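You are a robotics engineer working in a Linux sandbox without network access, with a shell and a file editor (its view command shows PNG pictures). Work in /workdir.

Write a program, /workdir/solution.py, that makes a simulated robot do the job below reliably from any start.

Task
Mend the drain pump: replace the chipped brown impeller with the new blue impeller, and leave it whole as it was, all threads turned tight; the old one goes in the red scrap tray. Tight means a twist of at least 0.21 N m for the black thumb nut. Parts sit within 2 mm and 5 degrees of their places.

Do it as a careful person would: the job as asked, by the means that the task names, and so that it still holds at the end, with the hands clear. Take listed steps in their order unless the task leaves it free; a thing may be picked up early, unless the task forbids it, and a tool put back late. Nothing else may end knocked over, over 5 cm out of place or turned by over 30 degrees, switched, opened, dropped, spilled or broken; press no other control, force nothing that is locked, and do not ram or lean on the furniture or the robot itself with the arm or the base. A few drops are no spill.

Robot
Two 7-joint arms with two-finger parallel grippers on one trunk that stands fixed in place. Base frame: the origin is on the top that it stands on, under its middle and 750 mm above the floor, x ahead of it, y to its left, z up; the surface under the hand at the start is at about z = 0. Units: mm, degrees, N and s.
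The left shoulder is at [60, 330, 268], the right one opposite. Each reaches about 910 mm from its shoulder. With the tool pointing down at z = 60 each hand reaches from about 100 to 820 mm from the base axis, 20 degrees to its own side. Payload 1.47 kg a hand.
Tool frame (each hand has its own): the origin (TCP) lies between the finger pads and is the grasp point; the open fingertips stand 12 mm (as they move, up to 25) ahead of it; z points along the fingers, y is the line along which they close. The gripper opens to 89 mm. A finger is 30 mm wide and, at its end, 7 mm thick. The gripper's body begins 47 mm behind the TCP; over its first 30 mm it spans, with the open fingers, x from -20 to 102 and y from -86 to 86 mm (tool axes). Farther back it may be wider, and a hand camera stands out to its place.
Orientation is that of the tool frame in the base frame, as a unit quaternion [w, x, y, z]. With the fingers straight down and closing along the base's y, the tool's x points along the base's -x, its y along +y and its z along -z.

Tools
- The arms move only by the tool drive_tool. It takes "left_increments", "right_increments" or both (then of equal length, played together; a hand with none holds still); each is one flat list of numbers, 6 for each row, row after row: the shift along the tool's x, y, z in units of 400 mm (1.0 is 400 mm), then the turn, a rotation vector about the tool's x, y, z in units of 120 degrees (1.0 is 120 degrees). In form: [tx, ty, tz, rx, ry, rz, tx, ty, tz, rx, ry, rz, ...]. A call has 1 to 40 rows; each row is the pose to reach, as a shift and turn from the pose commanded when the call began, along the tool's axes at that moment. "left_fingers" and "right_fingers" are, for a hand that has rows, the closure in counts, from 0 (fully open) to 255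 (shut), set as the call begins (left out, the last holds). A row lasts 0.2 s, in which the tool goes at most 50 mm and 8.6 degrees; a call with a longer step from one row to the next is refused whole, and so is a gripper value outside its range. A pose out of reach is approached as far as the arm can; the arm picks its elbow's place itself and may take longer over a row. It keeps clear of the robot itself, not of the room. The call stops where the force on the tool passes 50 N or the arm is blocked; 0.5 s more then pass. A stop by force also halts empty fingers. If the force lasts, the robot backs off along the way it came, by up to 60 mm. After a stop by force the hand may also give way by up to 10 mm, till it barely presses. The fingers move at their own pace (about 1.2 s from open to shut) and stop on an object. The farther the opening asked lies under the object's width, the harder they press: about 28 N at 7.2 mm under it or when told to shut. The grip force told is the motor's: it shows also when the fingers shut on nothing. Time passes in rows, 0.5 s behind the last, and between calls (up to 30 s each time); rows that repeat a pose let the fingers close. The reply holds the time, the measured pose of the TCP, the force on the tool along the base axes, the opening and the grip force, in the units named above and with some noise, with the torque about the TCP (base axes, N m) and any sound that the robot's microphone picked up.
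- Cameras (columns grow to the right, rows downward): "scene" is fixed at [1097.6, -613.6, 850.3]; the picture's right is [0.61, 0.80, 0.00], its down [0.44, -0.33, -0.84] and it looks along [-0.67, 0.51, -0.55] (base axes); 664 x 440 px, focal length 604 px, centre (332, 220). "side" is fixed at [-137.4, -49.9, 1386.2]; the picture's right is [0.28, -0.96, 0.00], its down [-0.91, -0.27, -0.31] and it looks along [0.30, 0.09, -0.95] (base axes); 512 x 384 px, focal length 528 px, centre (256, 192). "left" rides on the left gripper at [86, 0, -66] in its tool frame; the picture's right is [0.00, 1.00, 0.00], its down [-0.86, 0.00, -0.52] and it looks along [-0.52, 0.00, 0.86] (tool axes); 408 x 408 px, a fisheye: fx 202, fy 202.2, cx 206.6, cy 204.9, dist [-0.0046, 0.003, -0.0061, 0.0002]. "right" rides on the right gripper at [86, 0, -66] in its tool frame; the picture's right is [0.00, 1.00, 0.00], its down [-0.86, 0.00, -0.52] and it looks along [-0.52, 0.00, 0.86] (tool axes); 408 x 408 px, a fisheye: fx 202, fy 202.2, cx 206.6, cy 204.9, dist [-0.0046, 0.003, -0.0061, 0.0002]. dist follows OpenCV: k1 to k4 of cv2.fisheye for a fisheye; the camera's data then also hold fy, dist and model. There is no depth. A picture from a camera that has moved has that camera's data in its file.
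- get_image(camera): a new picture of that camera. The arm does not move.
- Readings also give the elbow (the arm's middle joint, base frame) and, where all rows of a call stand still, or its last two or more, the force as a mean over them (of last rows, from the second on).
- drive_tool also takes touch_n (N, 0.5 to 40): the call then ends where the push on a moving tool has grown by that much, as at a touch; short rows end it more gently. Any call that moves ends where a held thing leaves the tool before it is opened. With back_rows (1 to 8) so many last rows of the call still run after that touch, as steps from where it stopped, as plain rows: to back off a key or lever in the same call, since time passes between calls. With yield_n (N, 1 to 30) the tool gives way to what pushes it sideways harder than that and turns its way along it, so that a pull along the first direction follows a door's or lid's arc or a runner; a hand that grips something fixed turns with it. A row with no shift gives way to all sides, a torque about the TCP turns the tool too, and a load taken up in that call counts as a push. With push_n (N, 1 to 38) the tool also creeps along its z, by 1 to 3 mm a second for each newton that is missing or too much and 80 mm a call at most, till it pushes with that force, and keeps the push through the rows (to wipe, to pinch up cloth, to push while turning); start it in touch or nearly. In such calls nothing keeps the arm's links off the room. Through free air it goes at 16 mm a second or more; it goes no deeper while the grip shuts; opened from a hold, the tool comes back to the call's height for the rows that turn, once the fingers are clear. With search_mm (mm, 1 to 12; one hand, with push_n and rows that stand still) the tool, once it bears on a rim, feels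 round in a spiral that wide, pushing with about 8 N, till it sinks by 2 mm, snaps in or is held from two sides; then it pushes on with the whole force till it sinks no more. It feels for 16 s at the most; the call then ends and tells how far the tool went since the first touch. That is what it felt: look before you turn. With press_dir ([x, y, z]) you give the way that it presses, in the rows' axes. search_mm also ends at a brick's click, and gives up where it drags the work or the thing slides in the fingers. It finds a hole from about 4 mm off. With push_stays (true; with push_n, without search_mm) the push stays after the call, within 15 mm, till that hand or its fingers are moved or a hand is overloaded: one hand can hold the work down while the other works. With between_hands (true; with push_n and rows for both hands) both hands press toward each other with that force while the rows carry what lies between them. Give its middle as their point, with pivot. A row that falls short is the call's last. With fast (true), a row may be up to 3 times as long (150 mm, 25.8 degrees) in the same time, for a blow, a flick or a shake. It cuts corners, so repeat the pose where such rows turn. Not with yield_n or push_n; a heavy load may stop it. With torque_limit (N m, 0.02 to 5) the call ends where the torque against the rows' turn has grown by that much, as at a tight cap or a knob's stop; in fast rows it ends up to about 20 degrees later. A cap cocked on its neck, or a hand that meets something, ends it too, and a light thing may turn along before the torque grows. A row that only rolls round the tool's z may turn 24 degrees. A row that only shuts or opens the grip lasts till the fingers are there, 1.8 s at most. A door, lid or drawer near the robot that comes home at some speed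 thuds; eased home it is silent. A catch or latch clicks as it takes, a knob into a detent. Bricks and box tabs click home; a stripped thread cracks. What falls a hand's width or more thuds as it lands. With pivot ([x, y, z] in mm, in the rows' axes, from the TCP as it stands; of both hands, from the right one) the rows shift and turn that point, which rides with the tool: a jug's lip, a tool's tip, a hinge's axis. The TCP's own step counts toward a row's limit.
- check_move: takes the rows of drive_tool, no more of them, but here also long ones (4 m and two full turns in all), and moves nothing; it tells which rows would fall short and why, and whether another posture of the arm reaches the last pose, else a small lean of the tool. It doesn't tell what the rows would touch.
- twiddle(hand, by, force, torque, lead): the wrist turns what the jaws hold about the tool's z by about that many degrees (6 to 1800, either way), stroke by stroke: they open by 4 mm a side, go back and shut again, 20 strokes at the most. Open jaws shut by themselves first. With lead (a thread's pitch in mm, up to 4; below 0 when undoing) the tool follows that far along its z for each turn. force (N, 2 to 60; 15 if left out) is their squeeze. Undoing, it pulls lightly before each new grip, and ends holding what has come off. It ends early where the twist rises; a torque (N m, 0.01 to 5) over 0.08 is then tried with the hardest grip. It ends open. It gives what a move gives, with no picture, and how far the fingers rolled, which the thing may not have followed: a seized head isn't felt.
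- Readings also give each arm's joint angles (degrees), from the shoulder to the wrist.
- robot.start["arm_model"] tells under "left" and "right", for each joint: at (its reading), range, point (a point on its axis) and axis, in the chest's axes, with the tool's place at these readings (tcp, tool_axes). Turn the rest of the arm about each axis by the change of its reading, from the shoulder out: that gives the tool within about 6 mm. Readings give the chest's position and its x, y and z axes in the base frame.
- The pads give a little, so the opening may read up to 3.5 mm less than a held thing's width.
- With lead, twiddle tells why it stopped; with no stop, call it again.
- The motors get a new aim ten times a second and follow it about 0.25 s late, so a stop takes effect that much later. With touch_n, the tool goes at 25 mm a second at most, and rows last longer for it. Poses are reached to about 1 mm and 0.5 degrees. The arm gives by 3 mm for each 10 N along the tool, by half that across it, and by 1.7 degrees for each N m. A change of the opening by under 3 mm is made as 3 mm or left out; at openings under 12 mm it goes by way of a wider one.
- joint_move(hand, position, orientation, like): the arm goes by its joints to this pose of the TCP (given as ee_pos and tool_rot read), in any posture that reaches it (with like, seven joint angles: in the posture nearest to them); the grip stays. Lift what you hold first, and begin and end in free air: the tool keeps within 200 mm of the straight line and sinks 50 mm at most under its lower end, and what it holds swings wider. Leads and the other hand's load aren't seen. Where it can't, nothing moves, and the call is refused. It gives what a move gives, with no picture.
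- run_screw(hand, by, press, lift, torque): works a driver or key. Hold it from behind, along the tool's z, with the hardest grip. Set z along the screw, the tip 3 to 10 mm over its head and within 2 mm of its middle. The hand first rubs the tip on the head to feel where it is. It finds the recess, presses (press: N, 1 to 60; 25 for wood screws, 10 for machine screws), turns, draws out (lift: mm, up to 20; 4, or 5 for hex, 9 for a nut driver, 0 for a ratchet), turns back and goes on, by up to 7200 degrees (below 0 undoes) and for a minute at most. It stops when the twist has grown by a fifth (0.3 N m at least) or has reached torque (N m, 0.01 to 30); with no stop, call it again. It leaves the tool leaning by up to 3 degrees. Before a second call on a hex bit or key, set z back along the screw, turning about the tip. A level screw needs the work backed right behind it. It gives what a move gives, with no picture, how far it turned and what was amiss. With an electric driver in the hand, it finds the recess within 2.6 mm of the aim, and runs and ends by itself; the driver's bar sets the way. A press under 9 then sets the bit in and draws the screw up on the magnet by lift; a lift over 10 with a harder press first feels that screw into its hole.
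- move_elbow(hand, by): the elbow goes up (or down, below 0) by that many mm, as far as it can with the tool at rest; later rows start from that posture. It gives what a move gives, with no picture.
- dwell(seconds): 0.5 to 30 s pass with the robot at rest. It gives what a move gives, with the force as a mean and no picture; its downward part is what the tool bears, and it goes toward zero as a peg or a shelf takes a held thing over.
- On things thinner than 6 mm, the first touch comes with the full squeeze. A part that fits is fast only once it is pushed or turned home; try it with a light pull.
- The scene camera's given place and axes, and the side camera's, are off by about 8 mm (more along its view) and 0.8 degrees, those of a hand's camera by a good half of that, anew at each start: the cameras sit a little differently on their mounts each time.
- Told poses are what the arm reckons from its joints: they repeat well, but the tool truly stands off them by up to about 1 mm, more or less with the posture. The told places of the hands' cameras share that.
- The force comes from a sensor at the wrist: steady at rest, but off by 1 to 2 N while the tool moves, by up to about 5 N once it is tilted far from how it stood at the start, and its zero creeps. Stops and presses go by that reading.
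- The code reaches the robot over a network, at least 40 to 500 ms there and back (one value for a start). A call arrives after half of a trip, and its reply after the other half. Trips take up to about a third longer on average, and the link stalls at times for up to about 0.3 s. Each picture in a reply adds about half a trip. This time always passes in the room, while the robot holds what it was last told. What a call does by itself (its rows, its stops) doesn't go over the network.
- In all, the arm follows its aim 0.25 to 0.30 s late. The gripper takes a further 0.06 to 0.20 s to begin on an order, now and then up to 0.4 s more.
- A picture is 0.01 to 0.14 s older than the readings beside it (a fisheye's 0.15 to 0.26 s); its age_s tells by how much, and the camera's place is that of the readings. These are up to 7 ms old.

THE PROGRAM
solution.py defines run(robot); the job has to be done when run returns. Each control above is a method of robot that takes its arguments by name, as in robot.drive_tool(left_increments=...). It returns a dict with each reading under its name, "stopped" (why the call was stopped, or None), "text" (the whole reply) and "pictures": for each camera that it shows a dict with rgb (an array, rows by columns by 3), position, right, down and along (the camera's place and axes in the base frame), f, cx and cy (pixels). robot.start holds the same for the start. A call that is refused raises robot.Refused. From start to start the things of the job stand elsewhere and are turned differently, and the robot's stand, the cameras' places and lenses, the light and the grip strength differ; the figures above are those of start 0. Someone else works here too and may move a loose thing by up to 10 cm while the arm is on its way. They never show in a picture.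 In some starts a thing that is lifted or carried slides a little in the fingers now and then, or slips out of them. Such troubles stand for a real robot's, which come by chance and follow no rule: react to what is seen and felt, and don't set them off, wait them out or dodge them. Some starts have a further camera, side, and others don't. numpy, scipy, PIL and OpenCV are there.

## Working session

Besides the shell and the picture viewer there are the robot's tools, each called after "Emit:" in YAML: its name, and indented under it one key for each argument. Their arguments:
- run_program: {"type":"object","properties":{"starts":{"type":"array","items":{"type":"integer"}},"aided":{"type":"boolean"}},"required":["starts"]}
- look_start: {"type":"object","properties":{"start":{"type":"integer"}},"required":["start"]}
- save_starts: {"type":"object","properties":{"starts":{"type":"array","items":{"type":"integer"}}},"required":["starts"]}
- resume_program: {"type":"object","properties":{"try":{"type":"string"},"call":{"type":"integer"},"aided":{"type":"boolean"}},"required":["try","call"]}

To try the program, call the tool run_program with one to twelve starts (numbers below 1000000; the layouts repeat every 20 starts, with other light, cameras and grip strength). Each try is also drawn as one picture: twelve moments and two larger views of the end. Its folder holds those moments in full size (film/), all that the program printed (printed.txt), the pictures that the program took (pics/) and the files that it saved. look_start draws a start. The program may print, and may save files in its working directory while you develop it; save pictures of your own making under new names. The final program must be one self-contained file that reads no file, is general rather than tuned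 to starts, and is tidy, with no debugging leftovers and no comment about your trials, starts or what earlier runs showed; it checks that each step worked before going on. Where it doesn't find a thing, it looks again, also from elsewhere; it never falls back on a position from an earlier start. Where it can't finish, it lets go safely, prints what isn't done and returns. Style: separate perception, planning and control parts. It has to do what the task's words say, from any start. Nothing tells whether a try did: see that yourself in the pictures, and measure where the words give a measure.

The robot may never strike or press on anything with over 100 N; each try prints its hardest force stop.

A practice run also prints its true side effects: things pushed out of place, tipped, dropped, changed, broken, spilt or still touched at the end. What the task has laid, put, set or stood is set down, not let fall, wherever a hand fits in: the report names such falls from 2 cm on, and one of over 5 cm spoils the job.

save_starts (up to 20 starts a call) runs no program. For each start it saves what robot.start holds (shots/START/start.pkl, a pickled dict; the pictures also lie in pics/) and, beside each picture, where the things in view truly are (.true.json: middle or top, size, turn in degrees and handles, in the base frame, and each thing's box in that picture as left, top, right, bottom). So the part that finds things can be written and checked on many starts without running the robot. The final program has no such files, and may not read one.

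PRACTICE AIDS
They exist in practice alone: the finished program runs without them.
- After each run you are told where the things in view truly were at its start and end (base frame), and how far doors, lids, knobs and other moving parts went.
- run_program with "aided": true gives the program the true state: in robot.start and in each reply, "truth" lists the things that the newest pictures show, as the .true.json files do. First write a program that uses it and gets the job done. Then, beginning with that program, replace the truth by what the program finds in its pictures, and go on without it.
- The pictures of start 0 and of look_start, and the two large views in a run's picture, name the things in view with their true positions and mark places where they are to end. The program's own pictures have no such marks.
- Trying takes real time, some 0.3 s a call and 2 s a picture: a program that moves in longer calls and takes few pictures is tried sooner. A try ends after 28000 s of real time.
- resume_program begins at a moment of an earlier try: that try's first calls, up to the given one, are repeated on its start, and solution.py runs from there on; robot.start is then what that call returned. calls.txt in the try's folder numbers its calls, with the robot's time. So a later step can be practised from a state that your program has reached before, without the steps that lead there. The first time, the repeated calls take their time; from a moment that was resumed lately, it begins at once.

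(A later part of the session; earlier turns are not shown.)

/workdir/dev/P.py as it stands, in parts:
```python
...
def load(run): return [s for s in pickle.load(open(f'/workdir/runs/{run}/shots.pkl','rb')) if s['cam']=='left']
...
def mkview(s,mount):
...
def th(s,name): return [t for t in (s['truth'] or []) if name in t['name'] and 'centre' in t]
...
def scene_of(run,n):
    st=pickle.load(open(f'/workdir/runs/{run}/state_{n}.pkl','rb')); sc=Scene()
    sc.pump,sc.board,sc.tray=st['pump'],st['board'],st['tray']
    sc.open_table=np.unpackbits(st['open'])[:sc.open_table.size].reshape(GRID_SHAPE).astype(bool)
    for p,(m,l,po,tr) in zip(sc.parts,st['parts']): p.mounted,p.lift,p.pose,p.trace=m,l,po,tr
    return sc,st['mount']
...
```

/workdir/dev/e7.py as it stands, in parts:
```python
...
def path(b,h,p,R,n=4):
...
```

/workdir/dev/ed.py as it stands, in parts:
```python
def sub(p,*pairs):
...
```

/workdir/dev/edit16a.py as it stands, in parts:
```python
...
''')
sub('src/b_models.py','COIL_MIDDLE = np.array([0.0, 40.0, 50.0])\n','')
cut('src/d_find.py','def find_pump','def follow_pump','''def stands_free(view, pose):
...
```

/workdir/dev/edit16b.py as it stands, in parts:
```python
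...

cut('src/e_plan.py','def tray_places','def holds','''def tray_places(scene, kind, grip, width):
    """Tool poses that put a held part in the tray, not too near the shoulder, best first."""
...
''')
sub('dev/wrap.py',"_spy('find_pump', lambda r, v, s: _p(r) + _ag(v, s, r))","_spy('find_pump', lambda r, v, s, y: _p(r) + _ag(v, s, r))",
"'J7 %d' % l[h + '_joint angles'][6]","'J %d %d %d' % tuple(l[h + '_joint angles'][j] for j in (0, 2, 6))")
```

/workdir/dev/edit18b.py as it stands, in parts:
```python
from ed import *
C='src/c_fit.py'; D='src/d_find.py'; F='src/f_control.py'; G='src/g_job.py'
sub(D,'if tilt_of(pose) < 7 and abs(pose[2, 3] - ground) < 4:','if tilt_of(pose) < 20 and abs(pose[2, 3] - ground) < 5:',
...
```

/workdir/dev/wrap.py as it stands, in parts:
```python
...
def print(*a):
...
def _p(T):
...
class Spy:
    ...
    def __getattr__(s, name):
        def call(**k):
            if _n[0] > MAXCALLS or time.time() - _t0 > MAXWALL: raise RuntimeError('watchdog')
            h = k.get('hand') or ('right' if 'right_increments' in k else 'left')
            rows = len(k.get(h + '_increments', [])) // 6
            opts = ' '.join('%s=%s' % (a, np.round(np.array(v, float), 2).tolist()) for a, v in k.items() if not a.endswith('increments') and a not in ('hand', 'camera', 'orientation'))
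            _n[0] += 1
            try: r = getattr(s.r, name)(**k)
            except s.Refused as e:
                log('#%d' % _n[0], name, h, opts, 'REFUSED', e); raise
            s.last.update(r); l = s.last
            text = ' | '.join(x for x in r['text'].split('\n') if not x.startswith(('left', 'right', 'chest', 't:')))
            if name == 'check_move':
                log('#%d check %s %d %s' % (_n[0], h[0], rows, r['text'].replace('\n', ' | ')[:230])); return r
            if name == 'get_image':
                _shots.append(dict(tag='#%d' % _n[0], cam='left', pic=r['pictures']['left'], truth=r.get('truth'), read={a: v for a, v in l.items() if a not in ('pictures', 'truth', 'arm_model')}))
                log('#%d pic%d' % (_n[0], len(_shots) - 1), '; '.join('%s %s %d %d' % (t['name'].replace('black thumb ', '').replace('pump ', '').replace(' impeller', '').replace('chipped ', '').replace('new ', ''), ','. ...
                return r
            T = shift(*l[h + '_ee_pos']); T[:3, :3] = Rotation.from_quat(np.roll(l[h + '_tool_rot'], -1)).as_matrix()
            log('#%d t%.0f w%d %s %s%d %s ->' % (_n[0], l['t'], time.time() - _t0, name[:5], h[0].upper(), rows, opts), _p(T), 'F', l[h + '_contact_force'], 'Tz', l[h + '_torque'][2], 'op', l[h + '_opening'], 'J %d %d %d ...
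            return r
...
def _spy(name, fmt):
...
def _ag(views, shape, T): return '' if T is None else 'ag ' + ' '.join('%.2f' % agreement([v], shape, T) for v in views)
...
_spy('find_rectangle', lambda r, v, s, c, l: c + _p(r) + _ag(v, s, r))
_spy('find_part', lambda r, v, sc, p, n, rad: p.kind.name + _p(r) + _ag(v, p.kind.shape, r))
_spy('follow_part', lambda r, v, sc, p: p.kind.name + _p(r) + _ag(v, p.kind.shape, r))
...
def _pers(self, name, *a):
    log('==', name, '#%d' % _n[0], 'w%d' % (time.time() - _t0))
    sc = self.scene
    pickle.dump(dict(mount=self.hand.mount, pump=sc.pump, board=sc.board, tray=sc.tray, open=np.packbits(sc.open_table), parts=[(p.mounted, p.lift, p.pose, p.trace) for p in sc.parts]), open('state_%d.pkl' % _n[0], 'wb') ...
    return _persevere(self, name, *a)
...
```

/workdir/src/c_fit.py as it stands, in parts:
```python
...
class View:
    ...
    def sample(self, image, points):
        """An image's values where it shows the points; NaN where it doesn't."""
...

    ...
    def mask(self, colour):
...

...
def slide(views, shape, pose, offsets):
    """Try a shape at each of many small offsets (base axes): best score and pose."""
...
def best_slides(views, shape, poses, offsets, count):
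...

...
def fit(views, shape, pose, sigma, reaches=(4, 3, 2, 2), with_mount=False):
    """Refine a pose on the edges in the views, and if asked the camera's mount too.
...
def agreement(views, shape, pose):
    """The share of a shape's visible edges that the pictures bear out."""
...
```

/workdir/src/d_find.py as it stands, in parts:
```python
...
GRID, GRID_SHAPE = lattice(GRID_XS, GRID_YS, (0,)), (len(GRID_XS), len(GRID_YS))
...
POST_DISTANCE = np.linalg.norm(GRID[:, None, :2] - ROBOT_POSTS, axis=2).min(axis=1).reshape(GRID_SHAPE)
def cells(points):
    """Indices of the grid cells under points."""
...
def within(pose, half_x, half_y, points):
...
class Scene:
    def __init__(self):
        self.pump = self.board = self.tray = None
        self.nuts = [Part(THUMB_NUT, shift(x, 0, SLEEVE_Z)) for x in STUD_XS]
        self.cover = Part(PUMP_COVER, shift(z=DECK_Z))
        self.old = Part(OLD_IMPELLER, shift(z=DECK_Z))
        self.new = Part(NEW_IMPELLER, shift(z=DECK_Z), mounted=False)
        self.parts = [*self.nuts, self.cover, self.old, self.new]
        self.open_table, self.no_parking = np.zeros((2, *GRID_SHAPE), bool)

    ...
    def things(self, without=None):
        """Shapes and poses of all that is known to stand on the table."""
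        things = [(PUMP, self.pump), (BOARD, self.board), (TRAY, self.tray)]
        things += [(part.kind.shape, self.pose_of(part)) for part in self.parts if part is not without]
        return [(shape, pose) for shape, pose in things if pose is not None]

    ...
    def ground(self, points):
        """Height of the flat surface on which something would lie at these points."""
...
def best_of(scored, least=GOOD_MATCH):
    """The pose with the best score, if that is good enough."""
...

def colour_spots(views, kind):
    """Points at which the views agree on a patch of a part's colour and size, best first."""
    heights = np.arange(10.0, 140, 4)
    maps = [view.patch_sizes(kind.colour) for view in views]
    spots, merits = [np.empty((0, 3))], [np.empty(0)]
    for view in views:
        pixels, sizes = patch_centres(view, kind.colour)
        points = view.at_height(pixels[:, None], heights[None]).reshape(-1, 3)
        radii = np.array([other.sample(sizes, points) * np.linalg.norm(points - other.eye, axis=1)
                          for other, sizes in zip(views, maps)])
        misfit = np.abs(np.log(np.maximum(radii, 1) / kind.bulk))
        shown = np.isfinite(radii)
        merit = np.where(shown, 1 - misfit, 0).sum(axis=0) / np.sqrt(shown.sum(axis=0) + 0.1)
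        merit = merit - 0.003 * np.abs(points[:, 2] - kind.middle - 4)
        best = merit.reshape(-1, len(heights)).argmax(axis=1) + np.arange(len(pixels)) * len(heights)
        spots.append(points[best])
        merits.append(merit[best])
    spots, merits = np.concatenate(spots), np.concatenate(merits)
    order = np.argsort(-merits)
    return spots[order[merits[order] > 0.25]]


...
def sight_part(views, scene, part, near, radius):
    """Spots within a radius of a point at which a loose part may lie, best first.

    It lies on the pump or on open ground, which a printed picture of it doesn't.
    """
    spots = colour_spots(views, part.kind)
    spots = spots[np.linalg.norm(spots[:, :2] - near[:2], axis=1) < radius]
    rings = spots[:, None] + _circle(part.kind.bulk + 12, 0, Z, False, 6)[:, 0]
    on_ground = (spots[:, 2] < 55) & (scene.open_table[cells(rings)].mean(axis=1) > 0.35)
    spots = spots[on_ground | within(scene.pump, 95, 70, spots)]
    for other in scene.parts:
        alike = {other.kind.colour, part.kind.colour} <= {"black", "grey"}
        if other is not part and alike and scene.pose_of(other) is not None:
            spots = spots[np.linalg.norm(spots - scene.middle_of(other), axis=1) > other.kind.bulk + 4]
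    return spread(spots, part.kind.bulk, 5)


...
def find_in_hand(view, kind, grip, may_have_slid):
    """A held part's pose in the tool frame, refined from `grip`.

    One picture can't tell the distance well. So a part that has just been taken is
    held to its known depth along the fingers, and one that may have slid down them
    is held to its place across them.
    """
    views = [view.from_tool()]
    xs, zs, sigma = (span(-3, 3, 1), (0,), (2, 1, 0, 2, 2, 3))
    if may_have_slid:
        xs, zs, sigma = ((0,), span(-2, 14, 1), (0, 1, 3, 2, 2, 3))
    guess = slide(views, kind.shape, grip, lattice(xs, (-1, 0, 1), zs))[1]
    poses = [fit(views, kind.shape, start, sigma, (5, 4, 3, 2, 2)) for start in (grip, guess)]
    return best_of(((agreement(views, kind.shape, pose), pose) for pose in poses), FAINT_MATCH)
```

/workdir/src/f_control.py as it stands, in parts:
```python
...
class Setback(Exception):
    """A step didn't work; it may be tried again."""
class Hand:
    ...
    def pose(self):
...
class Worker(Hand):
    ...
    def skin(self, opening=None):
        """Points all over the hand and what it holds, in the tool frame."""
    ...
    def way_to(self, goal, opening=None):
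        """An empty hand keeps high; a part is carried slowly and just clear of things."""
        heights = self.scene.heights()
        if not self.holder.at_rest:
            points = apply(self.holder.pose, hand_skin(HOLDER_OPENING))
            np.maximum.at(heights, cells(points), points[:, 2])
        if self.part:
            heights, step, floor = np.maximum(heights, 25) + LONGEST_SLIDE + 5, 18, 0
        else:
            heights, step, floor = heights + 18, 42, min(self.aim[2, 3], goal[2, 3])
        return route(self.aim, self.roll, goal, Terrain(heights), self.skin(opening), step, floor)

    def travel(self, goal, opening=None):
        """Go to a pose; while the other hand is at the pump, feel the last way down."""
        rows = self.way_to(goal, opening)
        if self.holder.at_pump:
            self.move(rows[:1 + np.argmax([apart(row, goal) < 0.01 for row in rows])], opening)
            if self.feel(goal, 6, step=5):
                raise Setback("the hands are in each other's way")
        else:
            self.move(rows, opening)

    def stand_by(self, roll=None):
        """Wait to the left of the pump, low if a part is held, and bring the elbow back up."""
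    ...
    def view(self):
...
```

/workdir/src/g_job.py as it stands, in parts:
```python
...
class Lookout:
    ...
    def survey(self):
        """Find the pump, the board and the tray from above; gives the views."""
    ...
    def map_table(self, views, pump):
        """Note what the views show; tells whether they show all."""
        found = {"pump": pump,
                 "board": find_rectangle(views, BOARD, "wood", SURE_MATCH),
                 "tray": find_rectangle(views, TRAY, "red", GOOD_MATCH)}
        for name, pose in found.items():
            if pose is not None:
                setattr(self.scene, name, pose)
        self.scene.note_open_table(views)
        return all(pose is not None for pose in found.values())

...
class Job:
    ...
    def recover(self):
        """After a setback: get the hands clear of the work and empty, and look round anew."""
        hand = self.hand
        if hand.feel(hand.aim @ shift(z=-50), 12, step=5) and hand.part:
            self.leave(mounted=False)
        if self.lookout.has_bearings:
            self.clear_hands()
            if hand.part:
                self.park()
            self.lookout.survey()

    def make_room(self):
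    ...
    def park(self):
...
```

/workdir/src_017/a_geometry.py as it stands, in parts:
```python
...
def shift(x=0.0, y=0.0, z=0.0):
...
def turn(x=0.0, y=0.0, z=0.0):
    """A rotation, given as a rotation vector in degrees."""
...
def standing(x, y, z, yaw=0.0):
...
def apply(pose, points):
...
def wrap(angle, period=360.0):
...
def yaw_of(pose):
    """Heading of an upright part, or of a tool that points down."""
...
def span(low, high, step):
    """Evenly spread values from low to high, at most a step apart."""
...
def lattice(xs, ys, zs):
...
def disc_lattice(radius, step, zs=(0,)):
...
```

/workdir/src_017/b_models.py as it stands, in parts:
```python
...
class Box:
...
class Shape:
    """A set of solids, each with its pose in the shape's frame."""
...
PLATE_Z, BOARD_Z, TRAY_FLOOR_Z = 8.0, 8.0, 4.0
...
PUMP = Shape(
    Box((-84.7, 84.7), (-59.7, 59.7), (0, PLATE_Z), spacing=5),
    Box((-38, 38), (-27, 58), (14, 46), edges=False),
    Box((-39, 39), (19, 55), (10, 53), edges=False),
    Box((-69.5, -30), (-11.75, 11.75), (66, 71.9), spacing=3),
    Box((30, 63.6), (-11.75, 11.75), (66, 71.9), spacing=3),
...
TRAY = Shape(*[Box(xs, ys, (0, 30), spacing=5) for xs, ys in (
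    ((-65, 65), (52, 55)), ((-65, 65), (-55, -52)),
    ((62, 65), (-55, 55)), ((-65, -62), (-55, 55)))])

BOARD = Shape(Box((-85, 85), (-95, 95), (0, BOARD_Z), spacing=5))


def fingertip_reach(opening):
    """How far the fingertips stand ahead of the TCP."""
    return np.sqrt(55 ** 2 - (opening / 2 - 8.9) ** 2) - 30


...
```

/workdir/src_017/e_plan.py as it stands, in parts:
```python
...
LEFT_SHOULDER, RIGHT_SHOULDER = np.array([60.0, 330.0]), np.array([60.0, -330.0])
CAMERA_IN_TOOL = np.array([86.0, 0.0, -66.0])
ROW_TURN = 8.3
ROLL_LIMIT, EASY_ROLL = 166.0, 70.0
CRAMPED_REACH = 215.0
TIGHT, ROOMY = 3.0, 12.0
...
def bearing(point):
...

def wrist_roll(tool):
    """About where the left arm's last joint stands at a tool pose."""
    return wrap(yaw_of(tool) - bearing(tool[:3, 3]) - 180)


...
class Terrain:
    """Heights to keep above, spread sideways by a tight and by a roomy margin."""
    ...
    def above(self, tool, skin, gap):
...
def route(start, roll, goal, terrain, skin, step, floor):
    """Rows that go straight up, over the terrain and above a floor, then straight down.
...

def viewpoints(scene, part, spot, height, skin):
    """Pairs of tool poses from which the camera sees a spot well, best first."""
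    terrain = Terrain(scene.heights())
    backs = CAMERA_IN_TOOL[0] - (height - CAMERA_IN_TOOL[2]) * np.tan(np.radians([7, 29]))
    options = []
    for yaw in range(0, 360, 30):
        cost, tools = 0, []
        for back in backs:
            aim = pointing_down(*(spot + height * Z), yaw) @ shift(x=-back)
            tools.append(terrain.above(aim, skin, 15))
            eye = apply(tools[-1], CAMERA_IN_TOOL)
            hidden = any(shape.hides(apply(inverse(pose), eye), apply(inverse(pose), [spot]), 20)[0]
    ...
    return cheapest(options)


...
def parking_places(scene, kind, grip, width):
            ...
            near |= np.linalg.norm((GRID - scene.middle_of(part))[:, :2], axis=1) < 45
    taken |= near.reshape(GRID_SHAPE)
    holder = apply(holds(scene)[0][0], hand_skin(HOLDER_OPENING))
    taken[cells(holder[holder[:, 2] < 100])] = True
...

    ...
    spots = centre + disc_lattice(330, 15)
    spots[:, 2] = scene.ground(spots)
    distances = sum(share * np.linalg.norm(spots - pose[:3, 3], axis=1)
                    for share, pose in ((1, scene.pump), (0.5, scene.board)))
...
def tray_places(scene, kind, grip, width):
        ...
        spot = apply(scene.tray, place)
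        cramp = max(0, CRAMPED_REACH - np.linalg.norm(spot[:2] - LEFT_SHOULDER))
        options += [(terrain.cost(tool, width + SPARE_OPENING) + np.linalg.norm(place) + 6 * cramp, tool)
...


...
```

View /workdir/v/m.png

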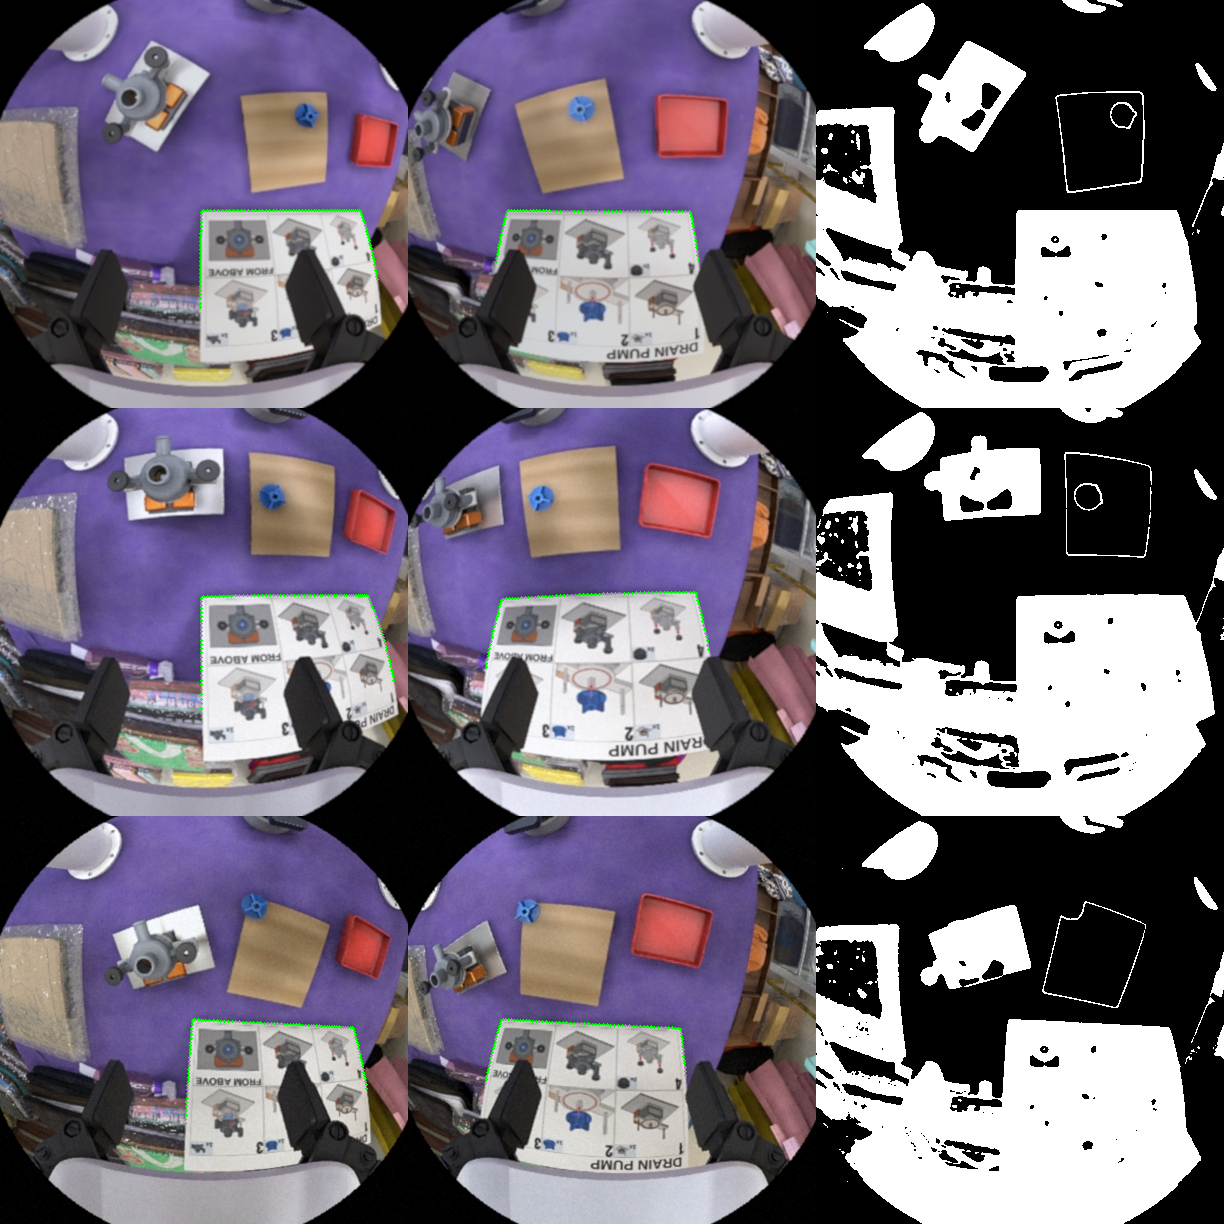

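```bash
cd /workdir/dev; cp -r ../src ../src_018; cat > edit19.py <<'E'
from ed import *
B='src/b_models.py'; C='src/c_fit.py'; D='src/d_find.py'; E='src/e_plan.py'; F='src/f_control.py'; G='src/g_job.py'
sub(B,'''(0, BOARD_Z), spacing=5))
''','''(0, BOARD_Z), spacing=5))

LEAFLET_LEAN = shift(z=5) @ turn(y=-60.5)
LEAFLET = Shape((Box((0, 297), (-210, 210), (-1, 0), spacing=8), LEAFLET_LEAN))
ROUND_LEAFLET = Shape((Box((-5, 305), (-222, 222), (0, 5), edges=False), LEAFLET_LEAN),
                      Box((146, 200), (-222, 222), (268, 270), edges=False))
''')
sub(D,'self.pump = self.board = self.tray = None','self.pump = self.board = self.tray = self.leaflet = None',
'''        things = [(PUMP, self.pump), (BOARD, self.board), (TRAY, self.tray)]
''','''        things = [(PUMP, self.pump), (BOARD, self.board), (TRAY, self.tray),
                  (ROUND_LEAFLET, self.leaflet)]
''',
'''def colour_spots(''','''def find_leaflet(views):
    """Find the leaning leaflet by its foot: a long white edge that faces the robot."""
    white = sum(view.sample(view.mask("metal"), GRID) == 1 for view in views).reshape(GRID_SHAPE)
    feet = lattice(span(250, 700, 9), span(-450, 450, 9), (0,))
    scored = []
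    for yaw in span(-30, 30, 3):
        on, off = (white[cells(feet[:, None] + apply(turn(z=yaw), strip))].sum(axis=1)
                   for strip in (lattice((12,), span(-200, 200, 16), (0,)),
                                 lattice((-12,), span(-200, 200, 16), (0,))))
        scored.append(((on - off).max(), standing(*feet[(on - off).argmax()], yaw)))
    guesses = [guess for _, guess in sorted(scored, key=lambda pair: -pair[0])[:5]]
    poses = [fit(views, LEAFLET, guess, (10, 10, 0, 0, 0, 4), (8, 6, 4, 3, 2))
             for guess in best_slides(views, LEAFLET, guesses, disc_lattice(24, 2), 3)]
    return best_of((agreement(views, LEAFLET, pose), pose) for pose in poses)


def colour_spots(''',
'''    spots = spots[on_ground | within(scene.pump, 95, 70, spots)]
''','''    on_ground &= POST_DISTANCE[cells(spots)] > 80
    spots = spots[on_ground | within(scene.pump, 95, 70, spots)]
''',
'''    guess = slide(views, kind.shape, grip, lattice(xs, (-1, 0, 1), zs))[1]
    poses = [fit(views, kind.shape, start, sigma, (5, 4, 3, 2, 2)) for start in (grip, guess)]
''','''    spun = [grip @ turn(z=spin) for spin in (span(-12, 12, 2) if kind.period else (0,))]
    guesses = [grip, *best_slides(views, kind.shape, spun, lattice(xs, (-1, 0, 1), zs), 3)]
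    poses = [fit(views, kind.shape, guess, sigma, (5, 4, 3, 2, 2)) for guess in guesses]
''')
sub(E,'''CAMERA_IN_TOOL =''','''SHOULDER_Z, ARM_LENGTH, WRIST_OFFSET = 268.0, 645.0, 76.0
WRIST_IN_TOOL = np.array([0.0, 0.0, -247.0])
CAMERA_IN_TOOL =''',
'CRAMPED_REACH = 215.0','CRAMPED_REACH, EASY_REACH = 215.0, 640.0',
'''def wrist_roll(''','''def reach_of(points):
    return np.linalg.norm(points[..., :2] - LEFT_SHOULDER, axis=-1)


def overstretch(tools):
    """By how much the left arm is too short for the farthest of some tool poses."""
    wrists = np.array([apply(tool, WRIST_IN_TOOL) for tool in tools])
    return np.hypot(reach_of(wrists) - WRIST_OFFSET, wrists[:, 2] - SHOULDER_Z).max() - ARM_LENGTH


def wrist_roll(''',
'''def viewpoints(''','''def route_in_reach(start, roll, goal, stops, terrain, skin, step, floor):
    """The straight route, or where the arm can't get high enough for that, one by way of a stop."""
    rows = route(start, roll, goal, terrain, skin, step, floor)
    for stop in stops:
        if overstretch(rows) <= 0:
            break
        via = standing(*stop[:2], floor, bearing(stop) - bearing(goal[:3, 3])) @ shift(*-goal[:3, 3]) @ goal
        via = terrain.above(via, skin, 0)
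        detour = (route(start, roll, via, terrain, skin, step, floor)
                  + route(via, wrist_roll(via), goal, terrain, skin, step, floor))
        rows = min(rows, detour, key=overstretch)
    return rows


def viewpoints(''',
'''    taken |= near.reshape(GRID_SHAPE)
''','''    if scene.leaflet is not None:
        near |= within(scene.leaflet @ shift(x=100), 150, 300, GRID)
    taken |= near.reshape(GRID_SHAPE)
''',
'''    spots[:, 2] = scene.ground(spots)
''','''    spots = spots[reach_of(spots) < EASY_REACH]
    spots[:, 2] = scene.ground(spots)
''',
'CRAMPED_REACH - np.linalg.norm(spot[:2] - LEFT_SHOULDER))','CRAMPED_REACH - reach_of(spot))')
sub(F,'''        return route(self.aim, self.roll, goal, Terrain(heights), self.skin(opening), step, floor)
''','''        stops = [pose[:3, 3] for pose in (self.scene.pump, self.scene.board) if pose is not None]
        return route_in_reach(self.aim, self.roll, goal, stops, Terrain(heights), self.skin(opening),
                              step, floor)
''','''        rows = self.way_to(goal, opening)
        if self.holder.at_pump:''','''        rows = self.way_to(goal, opening)
        if overstretch(rows) > 12:
            raise Setback("the arm is too short to keep clear on its way")
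        if self.holder.at_pump:''')
sub(G,'''        for name, pose in found.items():
''','''        for name, pose in {**found, "leaflet": find_leaflet(views)}.items():
''',
'''            if hand.part:
                self.park()
            self.lookout.survey()''','''            if hand.part:
                self.park()
                hand.stand_by()
            self.lookout.survey()''')
sub('dev/wrap.py',"_spy('find_part',","_spy('find_leaflet', lambda r, v: _p(r) + _ag(v, LEAFLET, r))\n_spy('find_part',",
"tray=sc.tray,","tray=sc.tray, leaflet=sc.leaflet,",
"if not x.startswith(('left',","if not x.startswith(('head', 'left',")
sub('dev/P.py',"    sc.open_table=np.unpackbits","    sc.leaflet=st.get('leaflet')\n    sc.open_table=np.unpackbits")
E
python3 edit19.py; cat > t24.py <<'E'
from P import *
from multiprocessing import Pool
def one(run):
    S=load(run); ns=sorted(int(f.split('_')[-1][:-4]) for f in glob.glob(f'/workdir/runs/{run}/state_*.pkl'))
    sc,mount=scene_of(run,ns[2]); t=th(S[0],'leaflet')[0]
    tp=standing(*t['centre'][:2],0,t['yaw']+90)@shift(-97.3)
    out=run
    for m,idx in ((np.zeros(6),(0,1)),(mount,(0,1)),(mount,range(6))):
        vs=[mkview(S[i],m.copy()) for i in idx]; t0=time.process_time(); p=find_leaflet(vs)
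        out+=' | '+('None' if p is None else '%s y%.1f ag%.2f %.1fs'%((p-tp)[:2,3].round(0),wrap(yaw_of(p)-yaw_of(tp)),agreement(vs,LEAFLET,p),time.process_time()-t0))
    return out
if __name__=='__main__':
    with Pool(2) as P: print('\n'.join(P.map(one,[os.path.basename(d) for d in sorted(glob.glob('/workdir/runs/01[78]_*'))])))
E
OMP_NUM_THREADS=1 OPENBLAS_NUM_THREADS=1 timeout 570 python3 t24.py
```

```text
017_start0 | [ 1. -2.] y0.2 ag0.86 0.5s | [-0. -1.] y0.0 ag0.90 0.4s | [-0. -0.] y0.1 ag0.91 1.0s
017_start13 | [-7. -3.] y0.6 ag0.81 0.4s | [ 2. -2.] y0.5 ag0.90 0.4s | [ 2. -1.] y0.4 ag0.90 0.9s
017_start15 | [-13.  -1.] y-0.2 ag0.85 0.4s | [ 0. -1.] y0.1 ag0.89 0.4s | [ 0. -1.] y0.1 ag0.88 0.9s
017_start16 | [7. 4.] y-0.1 ag0.74 0.5s | [-1. -1.] y0.3 ag0.86 0.4s | [-1. -2.] y0.4 ag0.86 0.9s
017_start18 | [-3.  4.] y0.9 ag0.76 0.5s | [ 0. -2.] y0.5 ag0.89 0.4s | [ 0. -2.] y0.6 ag0.85 0.9s
017_start19 | [-1. -4.] y-0.4 ag0.88 0.4s | [ 1. -2.] y0.1 ag0.92 0.4s | [ 1. -2.] y0.1 ag0.89 0.9s
017_start24 | [-1. -2.] y-0.3 ag0.67 0.4s | [ 1. -0.] y-0.3 ag0.92 0.4s | [ 1. -0.] y-0.2 ag0.91 0.9s
017_start3 | [3. 0.] y0.7 ag0.79 0.4s | [ 0. -0.] y-0.1 ag0.92 0.4s | [1. 0.] y-0.1 ag0.90 0.9s
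017_start34 | [-2. -4.] y-0.0 ag0.79 0.4s | [-1. -0.] y-0.1 ag0.91 0.4s | [-1. -0.] y0.0 ag0.83 1.0s
017_start37 | [-1.  1.] y0.0 ag0.73 0.4s | [ 0. -0.] y0.0 ag0.93 0.4s | [ 1. -0.] y0.0 ag0.92 1.1s
017_start8 | [-1. -1.] y0.3 ag0.81 0.5s | [ 0. -1.] y0.3 ag0.91 0.5s | [ 0. -1.] y0.4 ag0.90 0.9s
017_start9 | [-6. -3.] y0.0 ag0.87 0.5s | [-2. -1.] y0.4 ag0.92 0.5s | [-1. -1.] y0.6 ag0.88 1.0s
018_start3 | [3. 0.] y0.6 ag0.79 0.4s | [0. 0.] y-0.1 ag0.93 0.4s | [1. 0.] y-0.1 ag0.90 0.9s
018_start41 | [ 0. 13.] y-0.5 ag0.74 0.4s | [-0. -1.] y-0.5 ag0.91 0.4s | [-0. -1.] y-0.4 ag0.91 1.0s
018_start42 | [-3. -1.] y0.2 ag0.72 0.4s | [ 0. -1.] y0.0 ag0.91 0.4s | [ 0. -1.] y0.1 ag0.91 0.9s
018_start44 | [-1. -3.] y-0.5 ag0.86 0.4s | [ 1. -0.] y-0.3 ag0.92 0.5s | [ 1. -0.] y-0.3 ag0.92 0.9s
018_start45 | [ 2. -4.] y-0.1 ag0.67 0.5s | [-1. -1.] y0.4 ag0.91 0.4s | [-0. -1.] y0.4 ag0.90 0.9s
018_start46 | [-1. -1.] y-0.1 ag0.75 0.5s | [-0. -1.] y0.3 ag0.88 0.4s | [-0. -1.] y0.3 ag0.88 0.9s
018_start47 | [-0. -2.] y-0.2 ag0.68 0.4s | [ 0. -1.] y-0.3 ag0.92 0.4s | [ 0. -1.] y-0.3 ag0.91 0.9s
018_start50 | [4. 3.] y-0.6 ag0.81 0.4s | [0. 0.] y-0.4 ag0.93 0.5s | [1. 0.] y-0.3 ag0.90 0.9s
018_start51 | [-5. -4.] y0.3 ag0.88 0.4s | [-2. -1.] y0.5 ag0.91 0.4s | [-255. -530.] y-12.3 ag0.46 1.0s
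018_start52 | [-1. -0.] y-0.2 ag0.81 0.5s | [-0. -0.] y0.1 ag0.92 0.4s | [ 0. -0.] y0.1 ag0.88 0.9s
018_start54 | [-5.  2.] y-0.4 ag0.73 0.5s | [-1. -1.] y-0.2 ag0.90 0.4s | [-0. -1.] y-0.2 ag0.85 1.0s
018_start57 | [4. 1.] y-0.5 ag0.78 0.4s | [1. 0.] y0.1 ag0.90 0.5s | [ 1. -0.] y0.2 ag0.88 0.9s
```

```bash
cd /workdir; wc -l src/*.py; cat build.sh; ls dev runs | head -120
```

```text
  107 src/a_geometry.py
  291 src/b_models.py
  279 src/c_fit.py
  361 src/d_find.py
  342 src/e_plan.py
  346 src/f_control.py
  420 src/g_job.py
 2146 total
#!/bin/bash
# build.sh            -> final solution.py
# build.sh dev [x.py] -> with the dev wrapper (and an extra experiment)
cd /workdir
cat src/[a-h]_*.py > solution.py
if [ "$1" = dev ]; then cat dev/wrap.py >> solution.py; [ -n "$2" ] && cat "$2" >> solution.py; fi
python -m py_compile solution.py && wc -l solution.py
dev:
P.py
cases.pkl
col.py
col2.py
dims.json
dims.py
dimsfit.pkl
e1.py
e2.py
e3.py
e4.py
e5.py
e6.py
e7.py
e8.py
ed.py
edit15.py
edit16a.py
edit16b.py
edit18.py
edit18b.py
edit19.py
geo.py
ik.py
lay.py
layouts.json
leaf.py
lg.sh
lib.py
m1.py
m2.py
m3.py
mkcases.py
mont.py
names.py
r1.py
t1.py
t10.py
t11.py
t12.py
t13.py
t14.py
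t15.py
t2.py
t20.py
t21.py
t22.base
t22.out
t22.py
t23.py
t24.py
t3.py
t4.py
t5.py
t6.py
t7.py
t8.py
t9.py
wrap.py

runs:
002_start0
003_start0
004_start0
005_start1
005_start17
005_start7
005_start8
006_start8
007_start4
007_start8
008_start4
008_start7
008_start8
009_start0
009_start14
009_start22
009_start25
009_start4
009_start8
010_start0
010_start4
010_start8
011_start4
011_start8
012_start0
012_start1
012_start2
012_start3
012_start4
012_start5
013_start0
013_start14
013_start22
013_start25
013_start4
013_start8
014_start0
014_start14
014_start22
014_start25
014_start4
014_start8
015_start0
015_start1
015_start10
015_start11
015_start12
015_start2
015_start3
015_start5
015_start6
015_start7
015_start8
015_start9
016_start3
017_start0
017_start13
017_start15
```

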